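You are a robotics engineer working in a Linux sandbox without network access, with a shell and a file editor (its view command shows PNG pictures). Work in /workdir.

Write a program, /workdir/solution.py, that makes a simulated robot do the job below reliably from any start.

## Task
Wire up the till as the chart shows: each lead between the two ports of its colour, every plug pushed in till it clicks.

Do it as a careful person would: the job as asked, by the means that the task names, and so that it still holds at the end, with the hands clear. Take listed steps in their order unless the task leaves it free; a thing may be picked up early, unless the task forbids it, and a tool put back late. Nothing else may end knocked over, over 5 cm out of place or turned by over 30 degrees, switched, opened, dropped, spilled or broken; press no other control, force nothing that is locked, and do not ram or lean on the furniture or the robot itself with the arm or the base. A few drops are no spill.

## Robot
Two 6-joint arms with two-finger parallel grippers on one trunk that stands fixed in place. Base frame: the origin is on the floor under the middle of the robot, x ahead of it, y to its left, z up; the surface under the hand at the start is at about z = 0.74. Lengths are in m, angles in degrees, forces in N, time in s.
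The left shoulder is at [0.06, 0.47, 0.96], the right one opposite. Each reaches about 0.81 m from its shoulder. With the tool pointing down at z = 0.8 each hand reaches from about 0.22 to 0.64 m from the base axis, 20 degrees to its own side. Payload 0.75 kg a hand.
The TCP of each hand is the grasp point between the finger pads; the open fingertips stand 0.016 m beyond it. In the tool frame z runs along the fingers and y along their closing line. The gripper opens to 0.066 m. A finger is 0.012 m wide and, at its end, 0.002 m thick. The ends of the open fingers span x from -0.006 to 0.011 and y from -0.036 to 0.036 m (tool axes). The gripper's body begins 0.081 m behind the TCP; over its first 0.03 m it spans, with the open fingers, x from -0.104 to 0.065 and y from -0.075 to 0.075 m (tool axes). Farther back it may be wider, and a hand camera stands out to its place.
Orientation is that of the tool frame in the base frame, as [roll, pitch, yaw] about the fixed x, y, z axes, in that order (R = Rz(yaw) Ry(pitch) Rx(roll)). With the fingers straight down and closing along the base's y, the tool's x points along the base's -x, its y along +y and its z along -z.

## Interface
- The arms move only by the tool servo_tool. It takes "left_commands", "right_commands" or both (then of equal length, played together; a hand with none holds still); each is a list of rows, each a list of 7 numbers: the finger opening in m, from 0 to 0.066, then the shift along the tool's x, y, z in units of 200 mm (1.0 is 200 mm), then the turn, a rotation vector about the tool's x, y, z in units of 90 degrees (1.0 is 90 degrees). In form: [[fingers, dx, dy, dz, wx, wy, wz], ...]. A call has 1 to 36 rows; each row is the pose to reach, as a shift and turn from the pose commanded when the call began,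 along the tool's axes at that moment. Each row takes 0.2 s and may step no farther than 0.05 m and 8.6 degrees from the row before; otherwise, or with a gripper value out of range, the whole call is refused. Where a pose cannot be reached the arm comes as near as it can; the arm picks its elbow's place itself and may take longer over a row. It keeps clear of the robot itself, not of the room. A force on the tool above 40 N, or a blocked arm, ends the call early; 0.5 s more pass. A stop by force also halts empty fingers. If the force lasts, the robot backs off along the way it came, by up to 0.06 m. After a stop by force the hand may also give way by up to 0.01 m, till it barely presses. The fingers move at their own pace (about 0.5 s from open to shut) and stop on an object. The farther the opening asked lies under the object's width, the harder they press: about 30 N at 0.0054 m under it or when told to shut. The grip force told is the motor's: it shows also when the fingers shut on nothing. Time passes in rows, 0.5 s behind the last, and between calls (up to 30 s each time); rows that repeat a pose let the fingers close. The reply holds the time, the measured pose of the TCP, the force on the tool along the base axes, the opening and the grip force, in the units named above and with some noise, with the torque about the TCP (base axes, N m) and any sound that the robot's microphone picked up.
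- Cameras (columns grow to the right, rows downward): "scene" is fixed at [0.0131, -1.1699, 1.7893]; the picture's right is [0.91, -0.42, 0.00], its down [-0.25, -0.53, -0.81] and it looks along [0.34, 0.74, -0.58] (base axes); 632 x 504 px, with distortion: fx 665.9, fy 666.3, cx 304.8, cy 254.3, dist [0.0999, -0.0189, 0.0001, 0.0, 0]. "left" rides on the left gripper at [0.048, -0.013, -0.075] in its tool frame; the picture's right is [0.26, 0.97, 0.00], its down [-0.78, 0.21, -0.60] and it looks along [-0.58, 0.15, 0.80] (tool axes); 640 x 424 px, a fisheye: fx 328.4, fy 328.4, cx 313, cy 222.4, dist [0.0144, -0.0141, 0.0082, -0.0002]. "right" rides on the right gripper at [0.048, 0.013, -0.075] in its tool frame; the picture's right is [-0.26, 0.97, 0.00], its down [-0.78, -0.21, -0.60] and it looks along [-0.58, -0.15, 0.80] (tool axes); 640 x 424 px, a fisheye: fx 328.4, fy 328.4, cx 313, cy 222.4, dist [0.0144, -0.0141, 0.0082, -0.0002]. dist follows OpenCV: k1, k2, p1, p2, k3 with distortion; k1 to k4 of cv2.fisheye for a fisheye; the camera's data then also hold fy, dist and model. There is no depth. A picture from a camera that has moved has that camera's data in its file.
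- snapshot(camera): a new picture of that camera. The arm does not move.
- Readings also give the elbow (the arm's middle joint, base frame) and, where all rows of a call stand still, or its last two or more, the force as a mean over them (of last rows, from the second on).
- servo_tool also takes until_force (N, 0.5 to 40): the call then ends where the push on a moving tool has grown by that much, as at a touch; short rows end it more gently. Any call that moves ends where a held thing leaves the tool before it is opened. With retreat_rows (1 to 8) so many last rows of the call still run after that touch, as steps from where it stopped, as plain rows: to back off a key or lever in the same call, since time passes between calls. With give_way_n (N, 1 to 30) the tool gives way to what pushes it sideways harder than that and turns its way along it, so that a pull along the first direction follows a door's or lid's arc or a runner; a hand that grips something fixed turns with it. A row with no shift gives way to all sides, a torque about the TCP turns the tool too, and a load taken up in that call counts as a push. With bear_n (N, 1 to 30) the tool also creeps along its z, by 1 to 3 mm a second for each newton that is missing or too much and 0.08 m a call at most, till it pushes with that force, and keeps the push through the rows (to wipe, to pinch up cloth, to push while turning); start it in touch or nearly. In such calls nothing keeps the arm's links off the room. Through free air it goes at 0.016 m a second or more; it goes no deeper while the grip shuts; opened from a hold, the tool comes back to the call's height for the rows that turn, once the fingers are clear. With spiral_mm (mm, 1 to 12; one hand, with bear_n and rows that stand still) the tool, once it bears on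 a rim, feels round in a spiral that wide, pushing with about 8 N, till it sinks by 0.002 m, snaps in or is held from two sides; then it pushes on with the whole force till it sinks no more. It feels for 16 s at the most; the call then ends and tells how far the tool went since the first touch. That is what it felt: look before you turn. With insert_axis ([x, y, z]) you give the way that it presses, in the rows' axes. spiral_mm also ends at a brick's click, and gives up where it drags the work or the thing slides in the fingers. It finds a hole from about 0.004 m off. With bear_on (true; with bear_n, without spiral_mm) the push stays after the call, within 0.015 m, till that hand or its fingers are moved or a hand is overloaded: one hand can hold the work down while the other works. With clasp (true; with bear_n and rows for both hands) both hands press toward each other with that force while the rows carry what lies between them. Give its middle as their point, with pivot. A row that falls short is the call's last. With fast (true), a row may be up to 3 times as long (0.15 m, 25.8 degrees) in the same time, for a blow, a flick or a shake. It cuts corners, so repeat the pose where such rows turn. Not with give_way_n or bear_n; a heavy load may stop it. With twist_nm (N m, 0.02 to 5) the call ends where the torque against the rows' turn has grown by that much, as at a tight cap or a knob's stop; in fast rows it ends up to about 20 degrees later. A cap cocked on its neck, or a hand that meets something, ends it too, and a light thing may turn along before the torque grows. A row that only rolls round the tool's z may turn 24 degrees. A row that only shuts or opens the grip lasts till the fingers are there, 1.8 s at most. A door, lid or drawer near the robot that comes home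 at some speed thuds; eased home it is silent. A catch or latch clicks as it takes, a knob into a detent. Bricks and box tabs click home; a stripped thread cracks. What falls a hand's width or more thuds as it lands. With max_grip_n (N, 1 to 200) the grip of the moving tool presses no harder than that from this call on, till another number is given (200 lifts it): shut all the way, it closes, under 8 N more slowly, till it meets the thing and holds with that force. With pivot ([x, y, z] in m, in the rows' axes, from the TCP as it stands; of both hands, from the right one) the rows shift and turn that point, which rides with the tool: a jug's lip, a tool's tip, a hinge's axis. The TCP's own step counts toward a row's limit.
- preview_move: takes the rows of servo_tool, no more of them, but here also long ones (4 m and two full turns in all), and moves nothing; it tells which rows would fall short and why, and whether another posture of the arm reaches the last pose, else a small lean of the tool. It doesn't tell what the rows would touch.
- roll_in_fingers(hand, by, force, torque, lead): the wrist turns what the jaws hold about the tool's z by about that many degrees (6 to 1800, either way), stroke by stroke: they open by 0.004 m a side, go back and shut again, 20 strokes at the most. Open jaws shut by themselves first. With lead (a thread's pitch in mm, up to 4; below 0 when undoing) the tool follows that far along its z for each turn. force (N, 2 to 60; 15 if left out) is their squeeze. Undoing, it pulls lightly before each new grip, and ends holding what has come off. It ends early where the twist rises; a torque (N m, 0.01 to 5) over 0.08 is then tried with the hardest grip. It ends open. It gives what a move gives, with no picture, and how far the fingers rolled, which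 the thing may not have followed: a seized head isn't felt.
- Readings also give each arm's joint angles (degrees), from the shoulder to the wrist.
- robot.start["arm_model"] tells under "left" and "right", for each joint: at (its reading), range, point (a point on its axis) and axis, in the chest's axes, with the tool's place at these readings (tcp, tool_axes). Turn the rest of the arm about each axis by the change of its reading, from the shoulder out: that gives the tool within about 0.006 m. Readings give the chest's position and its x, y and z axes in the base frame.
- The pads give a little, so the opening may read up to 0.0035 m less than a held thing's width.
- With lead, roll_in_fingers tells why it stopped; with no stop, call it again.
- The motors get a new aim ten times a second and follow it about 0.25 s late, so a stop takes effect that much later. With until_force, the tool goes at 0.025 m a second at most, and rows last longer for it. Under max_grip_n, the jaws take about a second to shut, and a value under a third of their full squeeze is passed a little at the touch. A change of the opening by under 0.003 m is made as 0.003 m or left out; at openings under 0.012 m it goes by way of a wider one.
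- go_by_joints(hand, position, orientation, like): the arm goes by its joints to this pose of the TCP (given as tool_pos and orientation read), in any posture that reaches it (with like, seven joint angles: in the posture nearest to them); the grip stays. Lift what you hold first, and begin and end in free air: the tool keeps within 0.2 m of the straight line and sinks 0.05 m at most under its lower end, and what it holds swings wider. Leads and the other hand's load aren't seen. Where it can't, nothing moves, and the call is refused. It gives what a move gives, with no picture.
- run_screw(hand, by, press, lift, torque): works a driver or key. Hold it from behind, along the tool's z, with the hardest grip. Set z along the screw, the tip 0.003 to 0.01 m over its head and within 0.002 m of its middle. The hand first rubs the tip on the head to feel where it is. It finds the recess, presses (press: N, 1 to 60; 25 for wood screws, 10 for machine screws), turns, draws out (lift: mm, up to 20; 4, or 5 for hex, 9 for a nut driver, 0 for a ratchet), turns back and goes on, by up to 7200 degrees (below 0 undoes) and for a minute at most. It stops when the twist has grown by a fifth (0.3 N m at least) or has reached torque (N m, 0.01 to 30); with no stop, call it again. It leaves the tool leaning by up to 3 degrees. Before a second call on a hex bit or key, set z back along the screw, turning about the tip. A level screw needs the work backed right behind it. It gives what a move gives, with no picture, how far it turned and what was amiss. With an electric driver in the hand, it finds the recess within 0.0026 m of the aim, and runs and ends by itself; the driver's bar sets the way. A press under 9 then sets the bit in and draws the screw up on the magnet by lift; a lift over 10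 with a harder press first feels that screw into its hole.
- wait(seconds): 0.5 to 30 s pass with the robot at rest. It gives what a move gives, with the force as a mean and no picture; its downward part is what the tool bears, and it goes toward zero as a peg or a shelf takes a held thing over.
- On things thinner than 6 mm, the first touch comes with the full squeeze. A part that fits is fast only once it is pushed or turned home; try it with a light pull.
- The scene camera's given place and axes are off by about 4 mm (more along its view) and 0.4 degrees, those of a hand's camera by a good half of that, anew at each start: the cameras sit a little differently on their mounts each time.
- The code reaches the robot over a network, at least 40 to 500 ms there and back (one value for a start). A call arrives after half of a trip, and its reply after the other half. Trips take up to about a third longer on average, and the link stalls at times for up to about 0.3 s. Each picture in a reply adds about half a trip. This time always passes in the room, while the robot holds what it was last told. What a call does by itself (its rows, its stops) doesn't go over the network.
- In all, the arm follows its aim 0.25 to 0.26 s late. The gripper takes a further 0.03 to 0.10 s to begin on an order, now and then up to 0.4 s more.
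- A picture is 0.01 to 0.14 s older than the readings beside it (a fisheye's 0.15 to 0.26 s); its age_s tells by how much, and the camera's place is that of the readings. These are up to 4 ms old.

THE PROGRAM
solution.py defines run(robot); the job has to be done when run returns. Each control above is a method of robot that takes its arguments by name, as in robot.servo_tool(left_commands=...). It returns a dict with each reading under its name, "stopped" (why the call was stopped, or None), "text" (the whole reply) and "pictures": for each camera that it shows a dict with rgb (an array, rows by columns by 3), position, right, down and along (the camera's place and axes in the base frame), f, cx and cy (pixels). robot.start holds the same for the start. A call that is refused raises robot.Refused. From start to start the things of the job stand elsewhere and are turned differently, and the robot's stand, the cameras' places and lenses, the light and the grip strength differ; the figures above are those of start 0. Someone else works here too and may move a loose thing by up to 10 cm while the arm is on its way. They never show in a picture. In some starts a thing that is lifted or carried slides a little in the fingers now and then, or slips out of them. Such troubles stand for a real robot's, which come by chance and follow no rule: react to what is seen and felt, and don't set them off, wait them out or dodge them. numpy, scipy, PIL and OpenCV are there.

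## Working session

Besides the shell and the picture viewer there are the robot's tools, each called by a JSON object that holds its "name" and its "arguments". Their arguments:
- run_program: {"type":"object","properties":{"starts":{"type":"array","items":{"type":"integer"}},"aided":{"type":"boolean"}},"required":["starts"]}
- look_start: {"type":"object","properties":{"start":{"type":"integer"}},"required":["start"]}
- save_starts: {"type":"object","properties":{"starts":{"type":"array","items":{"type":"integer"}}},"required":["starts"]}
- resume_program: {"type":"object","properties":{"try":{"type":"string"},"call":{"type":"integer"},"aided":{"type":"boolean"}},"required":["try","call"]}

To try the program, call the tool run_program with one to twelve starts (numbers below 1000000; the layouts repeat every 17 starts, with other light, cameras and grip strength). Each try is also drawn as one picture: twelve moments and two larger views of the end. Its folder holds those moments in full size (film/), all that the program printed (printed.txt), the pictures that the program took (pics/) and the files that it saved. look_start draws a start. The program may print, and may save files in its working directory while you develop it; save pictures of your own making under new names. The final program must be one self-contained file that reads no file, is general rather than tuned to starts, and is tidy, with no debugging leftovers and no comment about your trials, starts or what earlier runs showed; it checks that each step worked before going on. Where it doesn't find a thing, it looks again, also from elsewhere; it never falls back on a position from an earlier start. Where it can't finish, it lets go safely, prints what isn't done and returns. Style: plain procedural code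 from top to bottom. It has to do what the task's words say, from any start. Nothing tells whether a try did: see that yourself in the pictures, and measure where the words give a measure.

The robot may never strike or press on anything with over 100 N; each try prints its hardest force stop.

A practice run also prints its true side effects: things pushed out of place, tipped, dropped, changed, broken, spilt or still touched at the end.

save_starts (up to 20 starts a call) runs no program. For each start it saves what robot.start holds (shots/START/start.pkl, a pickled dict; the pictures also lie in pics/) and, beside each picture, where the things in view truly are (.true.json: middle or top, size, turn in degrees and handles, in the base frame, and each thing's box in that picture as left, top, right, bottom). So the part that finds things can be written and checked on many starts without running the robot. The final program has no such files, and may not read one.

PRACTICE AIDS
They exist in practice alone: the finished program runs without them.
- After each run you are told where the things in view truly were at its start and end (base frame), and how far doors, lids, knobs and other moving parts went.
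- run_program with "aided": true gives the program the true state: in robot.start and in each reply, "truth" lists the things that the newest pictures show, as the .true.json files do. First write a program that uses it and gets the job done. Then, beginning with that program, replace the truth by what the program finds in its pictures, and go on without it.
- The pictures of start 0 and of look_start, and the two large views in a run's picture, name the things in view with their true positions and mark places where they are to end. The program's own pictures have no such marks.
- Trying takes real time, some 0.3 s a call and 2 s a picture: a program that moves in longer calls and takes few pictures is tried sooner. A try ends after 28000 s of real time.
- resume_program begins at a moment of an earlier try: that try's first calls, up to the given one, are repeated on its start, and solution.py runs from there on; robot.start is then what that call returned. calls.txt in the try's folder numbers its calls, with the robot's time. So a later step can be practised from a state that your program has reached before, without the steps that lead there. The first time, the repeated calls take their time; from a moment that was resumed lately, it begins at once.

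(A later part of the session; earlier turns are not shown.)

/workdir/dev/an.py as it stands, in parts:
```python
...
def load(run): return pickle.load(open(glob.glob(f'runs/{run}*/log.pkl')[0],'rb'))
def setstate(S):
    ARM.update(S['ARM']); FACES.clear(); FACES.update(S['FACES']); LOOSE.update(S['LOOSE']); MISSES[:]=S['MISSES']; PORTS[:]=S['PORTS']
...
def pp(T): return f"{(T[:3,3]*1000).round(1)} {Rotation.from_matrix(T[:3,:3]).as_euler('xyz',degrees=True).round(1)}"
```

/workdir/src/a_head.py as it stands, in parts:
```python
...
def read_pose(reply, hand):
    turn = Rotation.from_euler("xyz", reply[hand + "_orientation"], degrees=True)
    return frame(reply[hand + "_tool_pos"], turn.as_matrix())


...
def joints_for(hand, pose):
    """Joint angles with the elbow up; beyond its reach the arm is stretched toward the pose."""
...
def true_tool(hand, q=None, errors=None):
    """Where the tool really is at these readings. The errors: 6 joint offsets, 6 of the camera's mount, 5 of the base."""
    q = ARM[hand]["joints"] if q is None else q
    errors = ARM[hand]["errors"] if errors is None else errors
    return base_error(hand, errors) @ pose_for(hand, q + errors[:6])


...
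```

View /workdir/runs/013_start0/film.png

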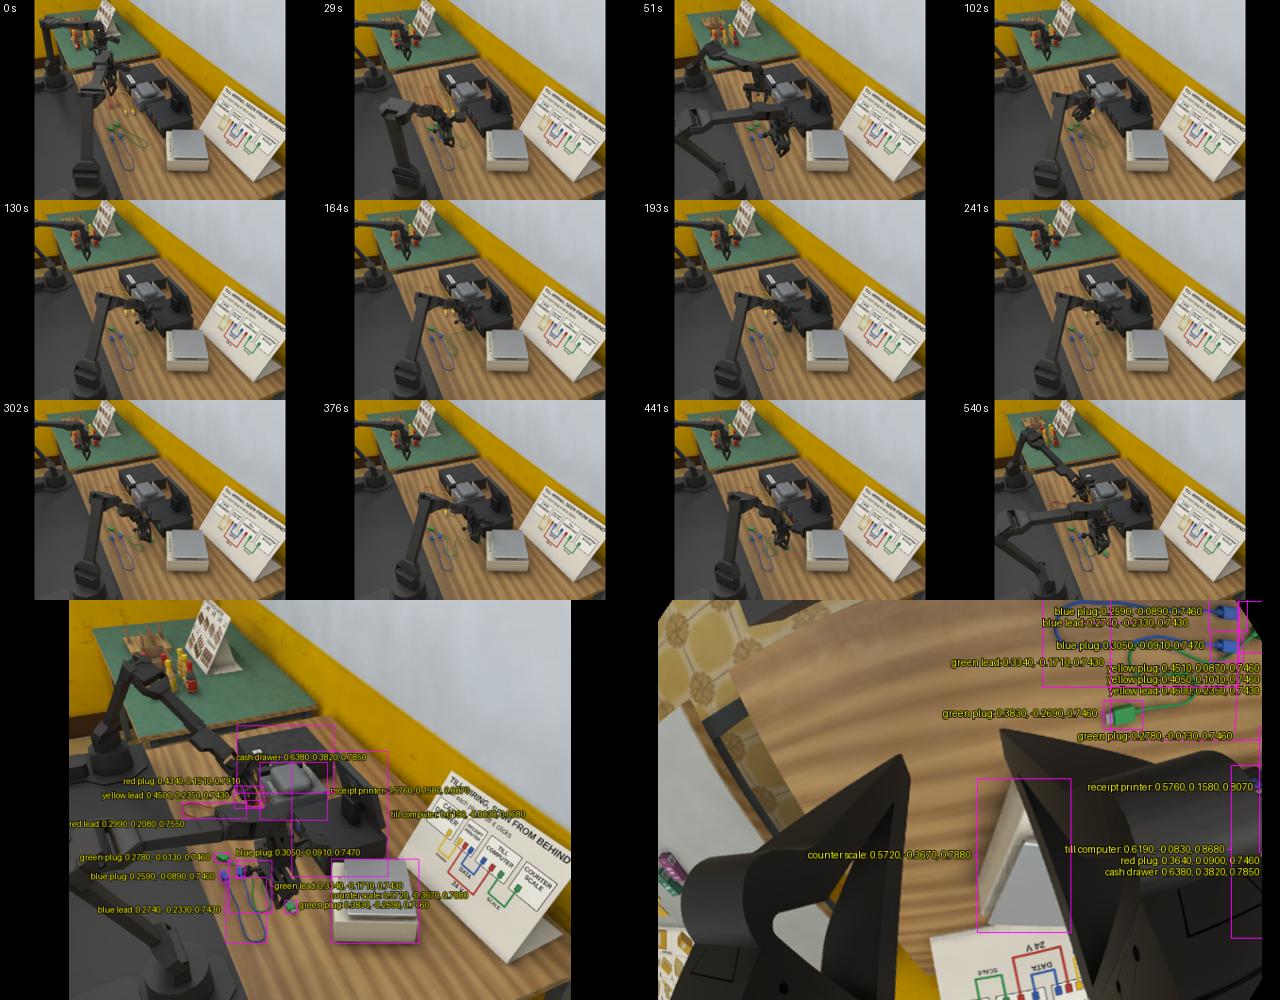

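```bash
cd /workdir && cut -c1-900 runs/013_start0/printed.txt | head -120; cat dev/lib.py; cat dev/sheet.py
```

```text
[26]    survey -> left [-1.6 -0.3 -0.2  4.9 -0.5 -1.1] [-1.3 -0.6  3.5] [ 0.03 -0.09 -0.03] [ 0.2  1.8 -2.1] [-0.1  -0.14] | right [-0.8  0.1 -0.1  1.3 -0.1  2.1] [-0.5  0.2  0.2] [-0.1  -0.02  0.01] [-0.2 -1.8  0.5] [-0.16 -0.19]
      cash drawer [500.9 382.1 785.3] [ 0.   0.  -1.3]
      printer [496.4 149.1 785.3] [0.  0.  0.6]
      till [521.6 -86.8 785.3] [0. 0. 0.]
      scale [ 485.6 -328.4  785.3] [  0.    0.  -25.6]
      yellow [408.2 100.3 747.8] [   2.4    1.1 -105.2]
      yellow [453.5  86.3 747.9] [   1.9   -1.7 -107.9]
      red [341.1 199.6 747.6] [ -2.9   0.5 -95.1]
      red [388.4 195.1 748.2] [ -1.3   0.6 -95. ]
      blue [309.9 -91.9 746.8] [-1.4 -1.5 89.4]
      blue SIDE [261.5 -92.6 748.1] [108.2   1.4  88.3]
      green [321.9  10.6 744.2] [  0.6  -1.1 115.9]
      green [278.  -10.7 744.2] [ -1.3  -2.5 115.8]
[26] t=68.8 pick green [321.9  10.6 744.2] [  0.6  -1.1 115.9] right t25 l0 a-4 s14 -> scale 0.0
[29]    sight -> green [321.6  11.7 745. ] [  0.2  -0.9 116. ] rim 0.084 [([0.276, -0.01, 0.746], 26.0, 90), ([0.319, 0.011, 0.746], 26.0, 90)]
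[31]    sight -> green [321.9  10.7 746.1] [  0.8  -1.3 116.2] rim 0.084 [([0.276, -0.01, 0.746], 26.0, 90), ([0.319, 0.011, 0.746], 26.0, 90)]
[36]    check_load -> True [ 1.7  0.6 12.8] tilt 25.5 side False firm True w 0.0198
[36]    pick -> [ 1.7  0.6 12.8] tilt 25.5 side False firm True w 0.0198
[36] t=114.5 plug_in right till green room 24
[39]    check_load -> True [ 0.9  0.4 14.1] tilt 21.9 side False firm True w 0.0198
[39]    check_port -> True [ 520.  -156.7  786.8] [0.  0.  0.5] tip [-38.3   1.4   3.1]
[41]    check_load -> True [ 0.9  0.5 14. ] tilt 21.6 side False firm True w 0.0198
[41]    check_port -> True [ 519.4 -156.8  787.3] [0.  0.  0.4] tip [-25.8   0.7   1.4]
[56]    PUSH till green right [0 0] -21.4,-0.2,0.6 -17.1,-0.6,-0.2 -13.3,0.0,-0.0 -9.5,-0.2,0.5 -5.6,0.1,-0.7 -3.5,0.4,0.4 -1.6,0.3,0.2 0.3,-0.1,-0.2(0,0,0) 0.7,-0.1,-0.6(1,0,0) 0.7,-0.1,-0.6(1,1,0) 1.6,0.5,-0.6(2,1,-1) 1.8,0.6,-0.7(3,1,1) 2.2,0.3,-0.6(5,0,-1) 3.0,0.2,-0.7(6,1,-1) 3.2,0.1,-0.7(9,2,-1)
[61]    check_load -> True [ 0.9  0.5 14.1] tilt 22.4 side False firm True w 0.0198
[61]    check_port -> True [ 519.6 -156.7  787.2] [0.  0.  0.7] tip [-41.5   1.    6.3]
[63]    check_load -> True [ 1.   0.5 14. ] tilt 22.1 side False firm True w 0.0198
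[63]    check_port -> True [ 520.4 -156.9  787.2] [0.  0.  0.4] tip [-26.7   1.2   2.2]
[78]    PUSH till green right [0 0] -22.5,0.1,1.0 -18.5,0.5,0.6 -14.3,-0.3,-0.5 -10.4,0.1,-0.2 -6.1,-0.4,-0.1 -4.1,0.3,-0.0 -2.0,-0.3,-0.2 -1.1,-0.3,-0.3(0,0,0) -0.5,-0.6,-0.4(0,0,0) 0.5,0.4,-0.6(2,0,0) 0.9,0.3,-0.6(-4,-6,-1) 1.1,0.4,-0.6(2,0,-2) 1.5,0.4,-0.5(6,3,0) 2.1,0.1,-0.4(0,-6,-1) 2.4,0.1,-0.5(8,5,-1)
[83]    check_load -> True [ 1.   0.5 14. ] tilt 22.9 side False firm True w 0.0198
[83]    check_port -> True [ 519.8 -156.7  787.2] [0.  0.  0.5] tip [-40.8   1.1   7.5]
[85]    check_load -> True [ 1.2  0.5 13.8] tilt 23.8 side False firm True w 0.0198
[85]    check_port -> True [ 519.1 -156.7  787.7] [0. 0. 1.] tip [-25.4  -0.1   2.6]
[100]    PUSH till green right [0.  1.2] -20.7,0.2,1.8 -17.3,0.6,2.0 -13.0,-0.3,0.6 -9.5,-0.3,1.7 -5.8,-0.1,0.9 -3.5,0.2,0.7 -1.1,-0.2,1.4 0.1,-0.1,1.3(0,0,0) 0.8,0.1,0.9(0,0,0) 0.8,0.3,0.8(2,0,0) 0.9,0.5,0.6(3,1,-1) 1.9,0.1,-0.1(3,1,0) 2.3,-0.1,-0.1(5,1,0) 3.1,-0.2,-0.0(8,2,-2) 3.5,-0.5,0.1(9,0,0)
[105]    check_load -> True [ 1.1  0.5 14.2] tilt 26.3 side False firm True w 0.0198
[105]    check_port -> True [ 519.7 -156.9  787.2] [0.  0.  0.5] tip [-40.3   1.4   5.4]
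[107]    check_load -> True [ 1.2  0.5 14. ] tilt 26.9 side False firm True w 0.0198
[107]    check_port -> True [ 520.5 -156.8  787.1] [0.  0.  0.8] tip [-27.4  -0.4   0.5]
[121]    PUSH till green right [ 0.  -1.2] -23.2,0.2,0.2 -18.8,-0.3,-1.7 -15.2,0.6,-1.0 -11.1,-0.0,-1.1 -6.9,0.2,-1.0 -4.4,-0.6,-1.7 -2.7,0.3,-1.4 -1.0,-0.3,-1.2 -0.2,0.4,-1.0(1,1,-1) 0.1,0.5,-1.0(3,1,-2) 0.1,0.5,-1.0(5,1,-1) 1.5,0.3,-1.0(5,1,-1) 2.0,0.0,-0.9(6,-1,-1) 2.2,-0.1,-1.1(10,3,-1)
[123]    plug_in -> False
[125] t=266.8 lay_down [ 1.2  0.5 14. ] tilt 26.9 side False firm True w 0.0198
[132]    lay_down -> ['yellow [409.   99.7 747.2] [   0.3   -1.2 -107.3]', 'yellow [454.9  85.3 748.4] [   0.2   -1.4 -107.8]', 'red [341.1 199.6 747.6] [ -2.9   0.5 -95.1]', 'red [388.4 195.1 748.2] [ -1.3   0.6 -95. ]', 'blue [309.9 -91.9 746.8] [-1.4 -1.5 89.4]', 'blue SIDE [261.5 -92.6 748.1] [108.2   1.4  88.3]', 'green [436.6 -37.3 745.1] [-3.3 -3.4 34.4]', 'green [276.   -8.7 743.3] [  5.2  -2.2 116.7]']
[132] t=279.2 pick green [436.6 -37.3 745.1] [-3.3 -3.4 34.4] right t25 l0 a-4 s14 -> scale 0.0
[134]    sight -> green [435.4 -37.  745.5] [ 0.1 -2.6 34.9] rim 0.087 [([0.278, -0.013, 0.746], 28.0, 90), ([0.43, -0.035, 0.746], -55.0, 90)]
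[136]    sight -> green [435.1 -37.  746.1] [ 0.3 -2.6 35. ] rim 0.086 [([0.278, -0.013, 0.746], 28.0, 90), ([0.43, -0.035, 0.746], -55.0, 90)]
[142]    check_load -> True [ 2.2  0.6 11.5] tilt 25.6 side False firm True w 0.0198
[142]    pick -> [ 2.2  0.6 11.5] tilt 25.6 side False firm True w 0.0198
[142] t=297.4 plug_in right scale green room 28
[145]    check_load -> True [ 1.8  0.3 12.6] tilt 24.8 side False firm True w 0.0198
[145]    check_port -> True [ 509.3 -280.1  784.5] [  0.   0. -25.] tip [-42.1   1.2   7.1]
[147]    check_load -> True [ 2.1  0.4 12.2] tilt 25.4 side False firm True w 0.0198
[147]    check_port -> True [ 510.3 -280.9  784.4] [  0.    0.  -24.6] tip [-26.5   0.6   1. ]
[163]    PUSH scale green right [0 0] -23.4,-0.1,0.8 -19.1,0.3,0.4 -15.5,-1.0,0.1 -11.3,0.1,-0.7 -7.3,-0.2,-0.1 -5.6,0.7,-0.0 -4.7,1.2,-0.3 -4.5,1.3,-0.3 -3.9,1.1,-0.4 -3.7,1.2,-0.5 -3.2,1.0,-0.5 -2.3,0.9,-0.4 -2.3,0.9,-0.3(3,2,0) -1.4,0.6,-0.6(3,-4,-2) -1.4,0.7,-0.8(6,3,-2) -1.3,0.7,-1.0(8,3,-1)
[168]    check_load -> True [ 2.   0.4 12.1] tilt 20.1 side False firm True w 0.0198
[168]    check_port -> True [ 514.5 -283.5  782.3] [  0.    0.  -23.7] tip [-46.    2.1  11.6]
[170]    check_load -> True [ 2.   0.4 12.1] tilt 19.5 side False firm True w 0.0198
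[170]    check_port -> True [ 508.7 -280.1  784.9] [  0.    0.  -24.5] tip [-19.5  -0.2  -0.8]
[182]    PUSH scale green right [0 0] -15.8,-0.5,-1.1 -11.0,-0.6,-0.3 -7.3,-0.8,0.1 -4.9,0.2,-0.7 -3.8,-0.1,-0.7 -3.5,0.1,-0.8 -2.7,0.6,-0.8 -2.1,0.9,-0.8 -2.1,0.9,-0.8(4,1,-1) -1.7,0.7,-0.8(4,0,0) -1.6,0.8,-0.8(5,0,-1) -1.2,1.1,-0.7(8,3,-1)
[187]    check_load -> True [ 1.9  0.4 12. ] tilt 15.5 side False firm True w 0.0198
[187]    check_port -> True [ 508.4 -279.4  785.3] [  0.   0. -25.] tip [-41.1  -3.1   8.6]
[189]    check_load -> True [ 2.   0.4 11.9] tilt 15.2 side False firm True w 0.0198
[189]    check_port -> True [ 508.7 -280.   784.9] [  0.    0.  -25.2] tip [-25.6   1.    4. ]
[202]    PUSH scale green right [0.  1.2] -21.5,0.5,2.4 -17.4,-0.2,1.9 -13.7,-0.8,1.2 -9.1,0.8,2.0 -5.7,0.6,1.1 -4.2,0.7,1.3 -3.6,0.7,1.3 -2.6,0.9,1.4 -2.3,1.1,1.2 -1.7,0.8,1.2(5,1,0) -1.4,0.8,1.1(4,-2,-2) -1.4,0.8,1.1(6,0,-2) -1.3,0.8,1.1(10,6,1)
[207]    check_load -> True [ 2.   0.4 12. ] tilt 15.2 side False firm True w 0.0198
[207]    check_port -> True [ 508.4 -279.3  785.1] [  0.    0.  -25.5] tip [-40.2   0.3   5.6]
[209]    check_load -> True [ 2.   0.4 11.9] tilt 14.8 side False firm True w 0.0198
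[209]    check_port -> True [ 507.6 -279.2  785.6] [  0.    0.  -25.3] tip [-25.4  -0.3  -0.1]
[222]    PUSH scale green right [ 0.  -1.2] -21.6,0.7,-0.6 -18.0,-0.4,-1.1 -13.3,0.6,-1.6 -9.4,0.5,-0.8 -5.8,-0.6,-1.3 -3.8,-0.0,-0.9 -2.6,-0.1,-1.7 -2.5,0.1,-1.6 -2.2,0.3,-1.4(5,2,-1) -2.2,0.2,-1.3(7,2,-2) -0.2,0.2,-1.3(6,0,0) 0.1,0.3,-1.4(7,0,-1) 0.2,0.3,-1.4(8,2,0)
[224]    plug_in -> False
[226] t=438.4 lay_down [ 2.   0.4 11.9] tilt 14.8 side False firm True w 0.0198
[233]    lay_down -> ['yellow [409.   99.7 747.2] [   0.3   -1.2 -107.3]', 'red [341.1 199.6 747.6] [ -2.9   0.5 -95.1]', 'red [388.4 195.1 748.2] [ -1.3   0.6 -95. ]', 'blue [309.9 -91.9 746.8] [-1.4 -1.5 89.4]', 'blue SIDE [261.5 -92.6 748.1] [108.2   1.4  88.3]', 'green [ 386.  -272.8  745.7] [  7.    0.2 -85.6]', 'green [276.   -8.7 743.3] [  5.2  -2.2 116.7]']
[233] t=450.5 pick red [388.4 195.1 748.2] [ -1.3   0.6 -95. ] left t25 l0 a-4 s14 -> printer 0.0
[236]    sight -> red [390.6 194.2 746.7] [  0.6  -0.3 -95.5] rim 0.073 [([0.338, 0.202, 0.746], 174.0, 90), ([0.386, 0.197, 0.746], 175.0, 90)]
[238]    sight -> red [390.8 194.2 747.1] [  1.5  -0.6 -95.5] rim 0.071 [([0.338, 0.202, 0.746], 174.0, 90), ([0.386, 0.197, 0.746], 175.0, 90)]
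[243]    check_load -> True [ 0.2  0.7 13.5] tilt 23.8 side False firm True w 0.0118
[243]    pick -> [ 0.2  0.7 13.5] tilt 23.8 side False firm True w 0.0118
[243] t=474.4 plug_in left printer red room 26
[247]    check_load -> True [-0.2  1.1 14.3] tilt 22.2 side False firm True w 0.0118
[247]    check_port -> True [494.3 149.5 786.1] [ 0.   0.  -0.3] tip [-38.9  -1.5   3.8]
[249]    check_load -> True [-0.3  1.2 14.6] tilt 21.8 side False firm True w 0.0118
[249]    check_port -> True [494.2 149.4 786.6] [ 0.   0.  -0.6] tip [-26.6   0.8   1.2]
[274]    PUSH printer red left [0 0] -22.5,0.2,-0.5 -18.6,0.2,0.2 -14.7,0.2,0.2 -10.5,-0.4,0.2 -7.0,0.0,-0.7 -4.3,-0.3,0.2 -2.5,-0.2,-0.3 -0.0,-0.5,0.4 0.8,-0.3,0.2(0,0,0) 1.9,0.7,-0.5(0,0,0) 2.3,0.7,-0.6(2,-1,-1) 3.0,0.7,-0.4(4,-2,-1) 3.3,0.7,-0.3(4,0,0) 3.7,0.5,-0.5(6,-1,-1) 4.2,0.6,-0.5(6,1,-1) 4.8,0.6,-0.8(9,-2,-1) 5.2,0.5,-0.9(11,-3,-1) 5.7,0.7,-0.9(13,-1,0) 6.0,0.6,-0.9(15,-1,-2) 7.6,1.1,-0.7(14,0,0) 8.8,1.3,-0.7(15,-1,0) 9.8,1.9,-0.6(16,0,-1) 16.3,6.5,-0.9(10,1,2) 16.9,6.8,-0.9(7,3,0) 18.7,6.3,-0.8(10,-3,1)
[279]    check_load -> True [-0.8  1.4 15.7] tilt 25.1 side False firm True w 0.0118
[279]    check_port -> False [505.  149.3 786.6] [ 0.   0.  -0.6] tip [-42.    0.9   1.7]
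ERR the red port of the printer is not where it was
import pickle, time, json, glob, sys
for _f in sorted(glob.glob('/workdir/src/[a-h]_*.py')): exec(compile(open(_f).read(),_f,'exec'))
np.set_printoptions(precision=4,suppress=True,linewidth=200)
def draw(view,rgb,plugs=(),ports=()):
    im=np.ascontiguousarray(rgb[:,:,::-1])
    for p in plugs:
        loc=inverse(view['camera'])@p['pose']
        for part in plug_points(p['colour']):
            cv2.polylines(im,[cv2.convexHull(np.int32(to_pixels(view['lens'],apply(loc,part))*8))],True,(255,255,0) if p.get('on_side') else (255,0,255),1,cv2.LINE_AA,3)
    for T in ports:
        P=np.array([[0,a*PLATE[0],b*PLATE[1]] for a,b in((1,1),(1,-1),(-1,-1),(-1,1))])
        cv2.polylines(im,[np.int32(to_pixels(view['lens'],apply(inverse(view['camera'])@T,P))*8)],True,(255,255,255),1,cv2.LINE_AA,3)
    return im
def sheet(ims,name='out/a.png',c=3):
    ims=list(ims)
    while len(ims)%c: ims.append(ims[0]*0)
    cv2.imwrite(name,np.vstack([np.hstack(ims[i:i+c]) for i in range(0,len(ims),c)]))
import sys,glob,cv2,numpy as np,os
run=sys.argv[1]; sel=sys.argv[2:]
fs=sorted(glob.glob(f'{run}/pics/*.png'))
if len(sel)==2 and sel[0]=='-r':
    a,b=map(int,sel[1].split(':')); fs=[f for f in fs if a<=int(os.path.basename(f).split('_')[0])<=b]
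elif sel: fs=[f for f in fs if str(int(os.path.basename(f).split('_')[0])) in sel]
ims=[]
for f in fs[:12]:
    im=cv2.resize(cv2.imread(f),(640,424)); cv2.putText(im,os.path.basename(f)[:-4],(5,20),0,0.7,(255,255,255),2); ims.append(im)
c=3 if len(ims)>4 else 2
while len(ims)%c: ims.append(ims[0]*0)
cv2.imwrite('out/sheet.png',np.vstack([np.hstack(ims[i:i+c]) for i in range(0,len(ims),c)]))
print([os.path.basename(f) for f in fs])
```

```bash
cd /workdir && cat > dev/t26.py <<'E'
exec(open('dev/an.py').read())
for run in ('012','013'):
    L=load(run)
    for i,d in enumerate(L):
        if d.get('heard'): print(run,i,d['time_s'],d['heard'])
L=load('013')
for i in range(249,len(L)):
    d=L[i]; setstate(L[min(i+1,len(L)-1)]['state']); h='left'
    if d['call']=='servo_tool':
        q=joints_for(h,read_pose(d,h))
        print(i,d['time_s'],len(d['kw']['left_commands']),pp(true_tool(h,q)),d.get('left_mean force'),d['left_ft_torque'],d['left_gripper_width'],d['left_gripper_force'],d['stopped'])
    else: print(i,[(t['name'],t['centre'],t.get('yaw'),t.get('tilt')) for t in d.get('truth',[]) if 'printer' in t['name'] or 'red plug' in t['name']])
print(L[270]['text'])
E
python dev/t26.py; tail -20 runs/013_start0/calls.txt
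```

```text
012 59 151.0 snap
012 472 935.8 snap
012 537 1054.2 snap
012 1075 2180.1 snap
249 [('red plug', [0.355, 0.121, 0.746], -123.0, 90), ('red plug', [0.439, 0.151, 0.788], -91.0, 87), ('receipt printer', [0.582, 0.152, 0.807], -90.0, 0)]
250 491.4 3 [442.9 148.9 799.4] [-179.4   22.1 -180. ] [-9.05, 9.37, 2.31] [-0.15, -0.11, -0.07] 0.0118 29.6 None
251 493.1 3 [446.9 148.9 800. ] [-179.4   22.2  179.9] [-8.94, 9.46, 2.35] [-0.16, -0.09, -0.15] 0.0118 29.9 None
252 494.7 3 [450.7 148.9 799.9] [-179.3   22.2  179.9] [-9.17, 9.08, 1.96] [-0.18, -0.1, -0.1] 0.0118 29.6 None
253 496.3 3 [454.9 148.3 800. ] [-179.4   22.2  179.9] [-9.26, 9.39, 2.26] [-0.17, -0.12, -0.1] 0.0118 30.0 None
254 497.9 3 [458.4 148.7 799.1] [-179.4   22.1  179.9] [-9.32, 9.04, 2.04] [-0.18, -0.14, -0.13] 0.0118 30.3 None
255 499.5 3 [461.2 148.4 800.1] [-179.2   22.1  180. ] [-9.79, 9.82, 2.33] [-0.16, -0.15, -0.13] 0.0118 30.4 None
256 501.1 3 [462.9 148.5 799.5] [-179.2   22.1  179.9] [-9.34, 9.6, 2.21] [-0.14, -0.12, -0.16] 0.0118 30.4 None
257 502.8 3 [465.4 148.2 800.2] [-179.2   22.1  179.9] [-9.82, 9.61, 2.08] [-0.19, -0.11, -0.1] 0.0118 30.0 None
258 504.5 3 [466.2 148.4 800. ] [-179.2   22.1  179.9] [-9.74, 9.2, 2.08] [-0.13, -0.12, -0.08] 0.0118 29.8 None
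259 506.1 3 [467.4 149.3 799.3] [-179.3   22.   180. ] [-10.06, 9.71, 2.33] [-0.1, -0.09, -0.09] 0.0118 29.8 None
260 507.6 3 [467.8 149.3 799.2] [-179.3   22.   180. ] [-11.65, 10.37, 3.29] [-0.09, -0.12, -0.09] 0.0118 30.1 None
261 509.3 3 [468.6 149.3 799.7] [-179.4   21.7  179.9] [-13.77, 11.46, 2.83] [-0.1, -0.1, -0.1] 0.0118 30.1 None
262 510.9 3 [469.  149.1 799.8] [-179.7   21.4  179.9] [-14.0, 9.62, 2.45] [-0.08, -0.08, -0.16] 0.0118 30.4 None
263 512.5 3 [469.3 148.9 799.7] [-179.8   21.3  180. ] [-15.65, 10.51, 3.6] [-0.09, -0.11, -0.1] 0.0118 30.4 None
264 514.1 3 [469.9 148.9 799.7] [-179.7   21.3 -179.9] [-15.66, 8.42, 3.16] [0.23, 0.12, -0.01] 0.0118 30.3 None
265 515.7 3 [470.5 148.9 799.5] [-179.6   21.1 -179.8] [-18.42, 11.29, 3.22] [0.02, -0.02, -0.01] 0.0118 29.6 None
266 517.4 3 [470.9 148.9 799.4] [-179.6   21.2 -179.8] [-20.16, 12.3, 3.48] [-0.15, 0.13, 0.04] 0.0118 29.9 None
267 519.0 3 [471.4 148.9 799.5] [-179.7   21.1 -179.7] [-22.97, 11.03, 2.24] [-0.08, 0.04, -0.09] 0.0118 30.1 None
268 520.6 3 [471.7 148.8 799.5] [-179.7   21.1 -179.6] [-24.47, 10.97, 3.71] [-0.03, 0.07, -0.18] 0.0118 29.8 None
269 522.2 3 [473.3 149.3 799.7] [-179.7   21.  -179.8] [-23.99, 9.58, 1.99] [0.01, 0.07, -0.09] 0.0118 29.5 None
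270 523.8 3 [474.5 149.5 799.7] [-179.7   21.  -179.7] [-24.37, 10.67, 1.73] [-0.02, 0.01, -0.09] 0.0118 30.0 None
271 525.5 3 [475.5 150.  799.8] [-179.7   21.  -179.6] [-25.94, 10.06, 2.77] [-0.04, 0.03, -0.12] 0.0118 30.3 None
272 527.0 3 [482.1 154.3 799.5] [-179.8   21.  -179.2] [-19.83, 8.86, 0.35] [-0.11, 0.11, -0.06] 0.0118 30.8 None
273 528.6 3 [482.7 154.5 799.4] [-179.8   21.1 -179.1] [-16.98, 7.16, 2.5] [0.1, 0.26, 0.11] 0.0118 30.0 None
274 530.2 3 [484.4 154.  799.4] [-179.9   21.3 -179.1] [-19.94, 12.53, 1.13] [0.0, 0.05, -0.02] 0.0118 30.3 None
275 531.6 2 [484.5 153.9 799.5] [-179.8   21.1 -179. ] None [0.27, 0.01, 0.12] 0.0118 30.2 None
276 534.6 10 [450.1 153.9 798.5] [-179.9   21.1 -179. ] [10.24, -9.32, -5.7] [0.1, 0.01, -0.01] 0.0118 30.1 None
277 536.5 5 [414.5 149.2 808.7] [-178.9   21.6  179.9] [9.03, -9.75, -5.07] [0.08, 0.09, 0.1] 0.0118 30.2 None
278 538.5 5 [433.3 149.8 803.8] [-179.1   21.9  179.8] [-8.78, 9.22, 2.24] [-0.13, -0.08, -0.09] 0.0118 30.1 None
279 [('red plug', [0.364, 0.09, 0.746], -135.0, 90), ('red plug', [0.434, 0.151, 0.791], -91.0, 83), ('receipt printer', [0.576, 0.158, 0.807], -92.0, 0)]
time_s: 523.8
left_tool_pos: [0.4718, 0.1442, 0.8006]
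left_orientation: [176.7, 23.0, 175.6]
left_ft_force: [-24.9, 10.8, 2.0]
left_mean force: [-24.37, 10.67, 1.73]
left_ft_torque: [-0.02, 0.01, -0.09]
left_gripper_width: 0.0118
left_gripper_force: 30.0
left_joint angles: [44.8, 37.2, 0.0, 89.3, -26.9, 40.9, 59.7]
left_elbow: [0.2221, 0.3089, 1.163]
right_tool_pos: [0.2763, -0.4594, 0.9998]
right_orientation: [-179.2, 0.3, -177.2]
right_ft_force: [0.8, 0.9, -0.3]
right_mean force: [1.4, 0.19, -0.27]
right_ft_torque: [0.01, 0.0, -0.02]
right_gripper_width: 0.0331
right_gripper_force: 0.1
right_joint angles: [3.5, -26.2, 0.0, 127.0, -0.8, 79.0, 0.8]
right_elbow: [-0.0191, -0.475, 1.255]
left joints allow a turn about the tool's z of: [230.0, -110.0]
chest position: [-0.0003, 0.0001, 0.96]
chest axes: [[1.0, 0.0, 0.0003], [0.0, 1.0, 0.0], [-0.0003, 0.0, 1.0]]
260 507.6 s servo_tool
261 509.3 s servo_tool
262 510.9 s servo_tool
263 512.5 s servo_tool
264 514.1 s servo_tool
265 515.7 s servo_tool
266 517.4 s servo_tool
267 519.0 s servo_tool
268 520.6 s servo_tool
269 522.2 s servo_tool
270 523.8 s servo_tool
271 525.5 s servo_tool
272 527.0 s servo_tool
273 528.6 s servo_tool
274 530.2 s servo_tool
275 531.6 s servo_tool
276 534.6 s servo_tool
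277 536.5 s servo_tool
278 538.5 s servo_tool
279 539.1 s snapshot
```

```bash
cd /workdir && cat > dev/zoom.py <<'E'
import sys,cv2,numpy as np
# zoom.py k  file:x0,y0,w,h ...
k=int(sys.argv[1]); ims=[]
for a in sys.argv[2:]:
    f,b=a.split(':'); x,y,w,h=map(int,b.split(','))
    im=cv2.imread(f)[y:y+h,x:x+w]; im=np.uint8(255*(im/255.)**0.7)
    ims.append(cv2.resize(im,None,fx=k,fy=k,interpolation=cv2.INTER_CUBIC))
c=2 if len(ims)<=4 else 3
while len(ims)%c: ims.append(ims[0]*0)
cv2.imwrite('out/a.png',np.vstack([np.hstack(ims[i:i+c]) for i in range(0,len(ims),c)]))
E
ls runs/013_start0/pics | tail -40 | tr '\n' ' '; P=runs/013_start0/pics; python dev/zoom.py 4 $P/053_right.png:230,90,180,150 $P/055_right.png:230,90,180,150 $P/175_right.png:230,90,180,150 $P/177_right.png:230,90,180,150
```

```text
132_right.json 132_right.png 160_right.json 160_right.png 162_right.json 162_right.png 165_right.json 165_right.png 171_right.json 171_right.png 175_right.json 175_right.png 177_right.json 177_right.png 200_right.json 200_right.png 202_right.json 202_right.png 220_right.json 220_right.png 223_right.json 223_right.png 242_right.json 242_right.png 244_right.json 244_right.png 270_right.json 270_right.png 273_left.json 273_left.png 276_left.json 276_left.png 281_left.json 281_left.png 285_left.json 285_left.png 287_left.json 287_left.png 319_left.json 319_left.png 
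```

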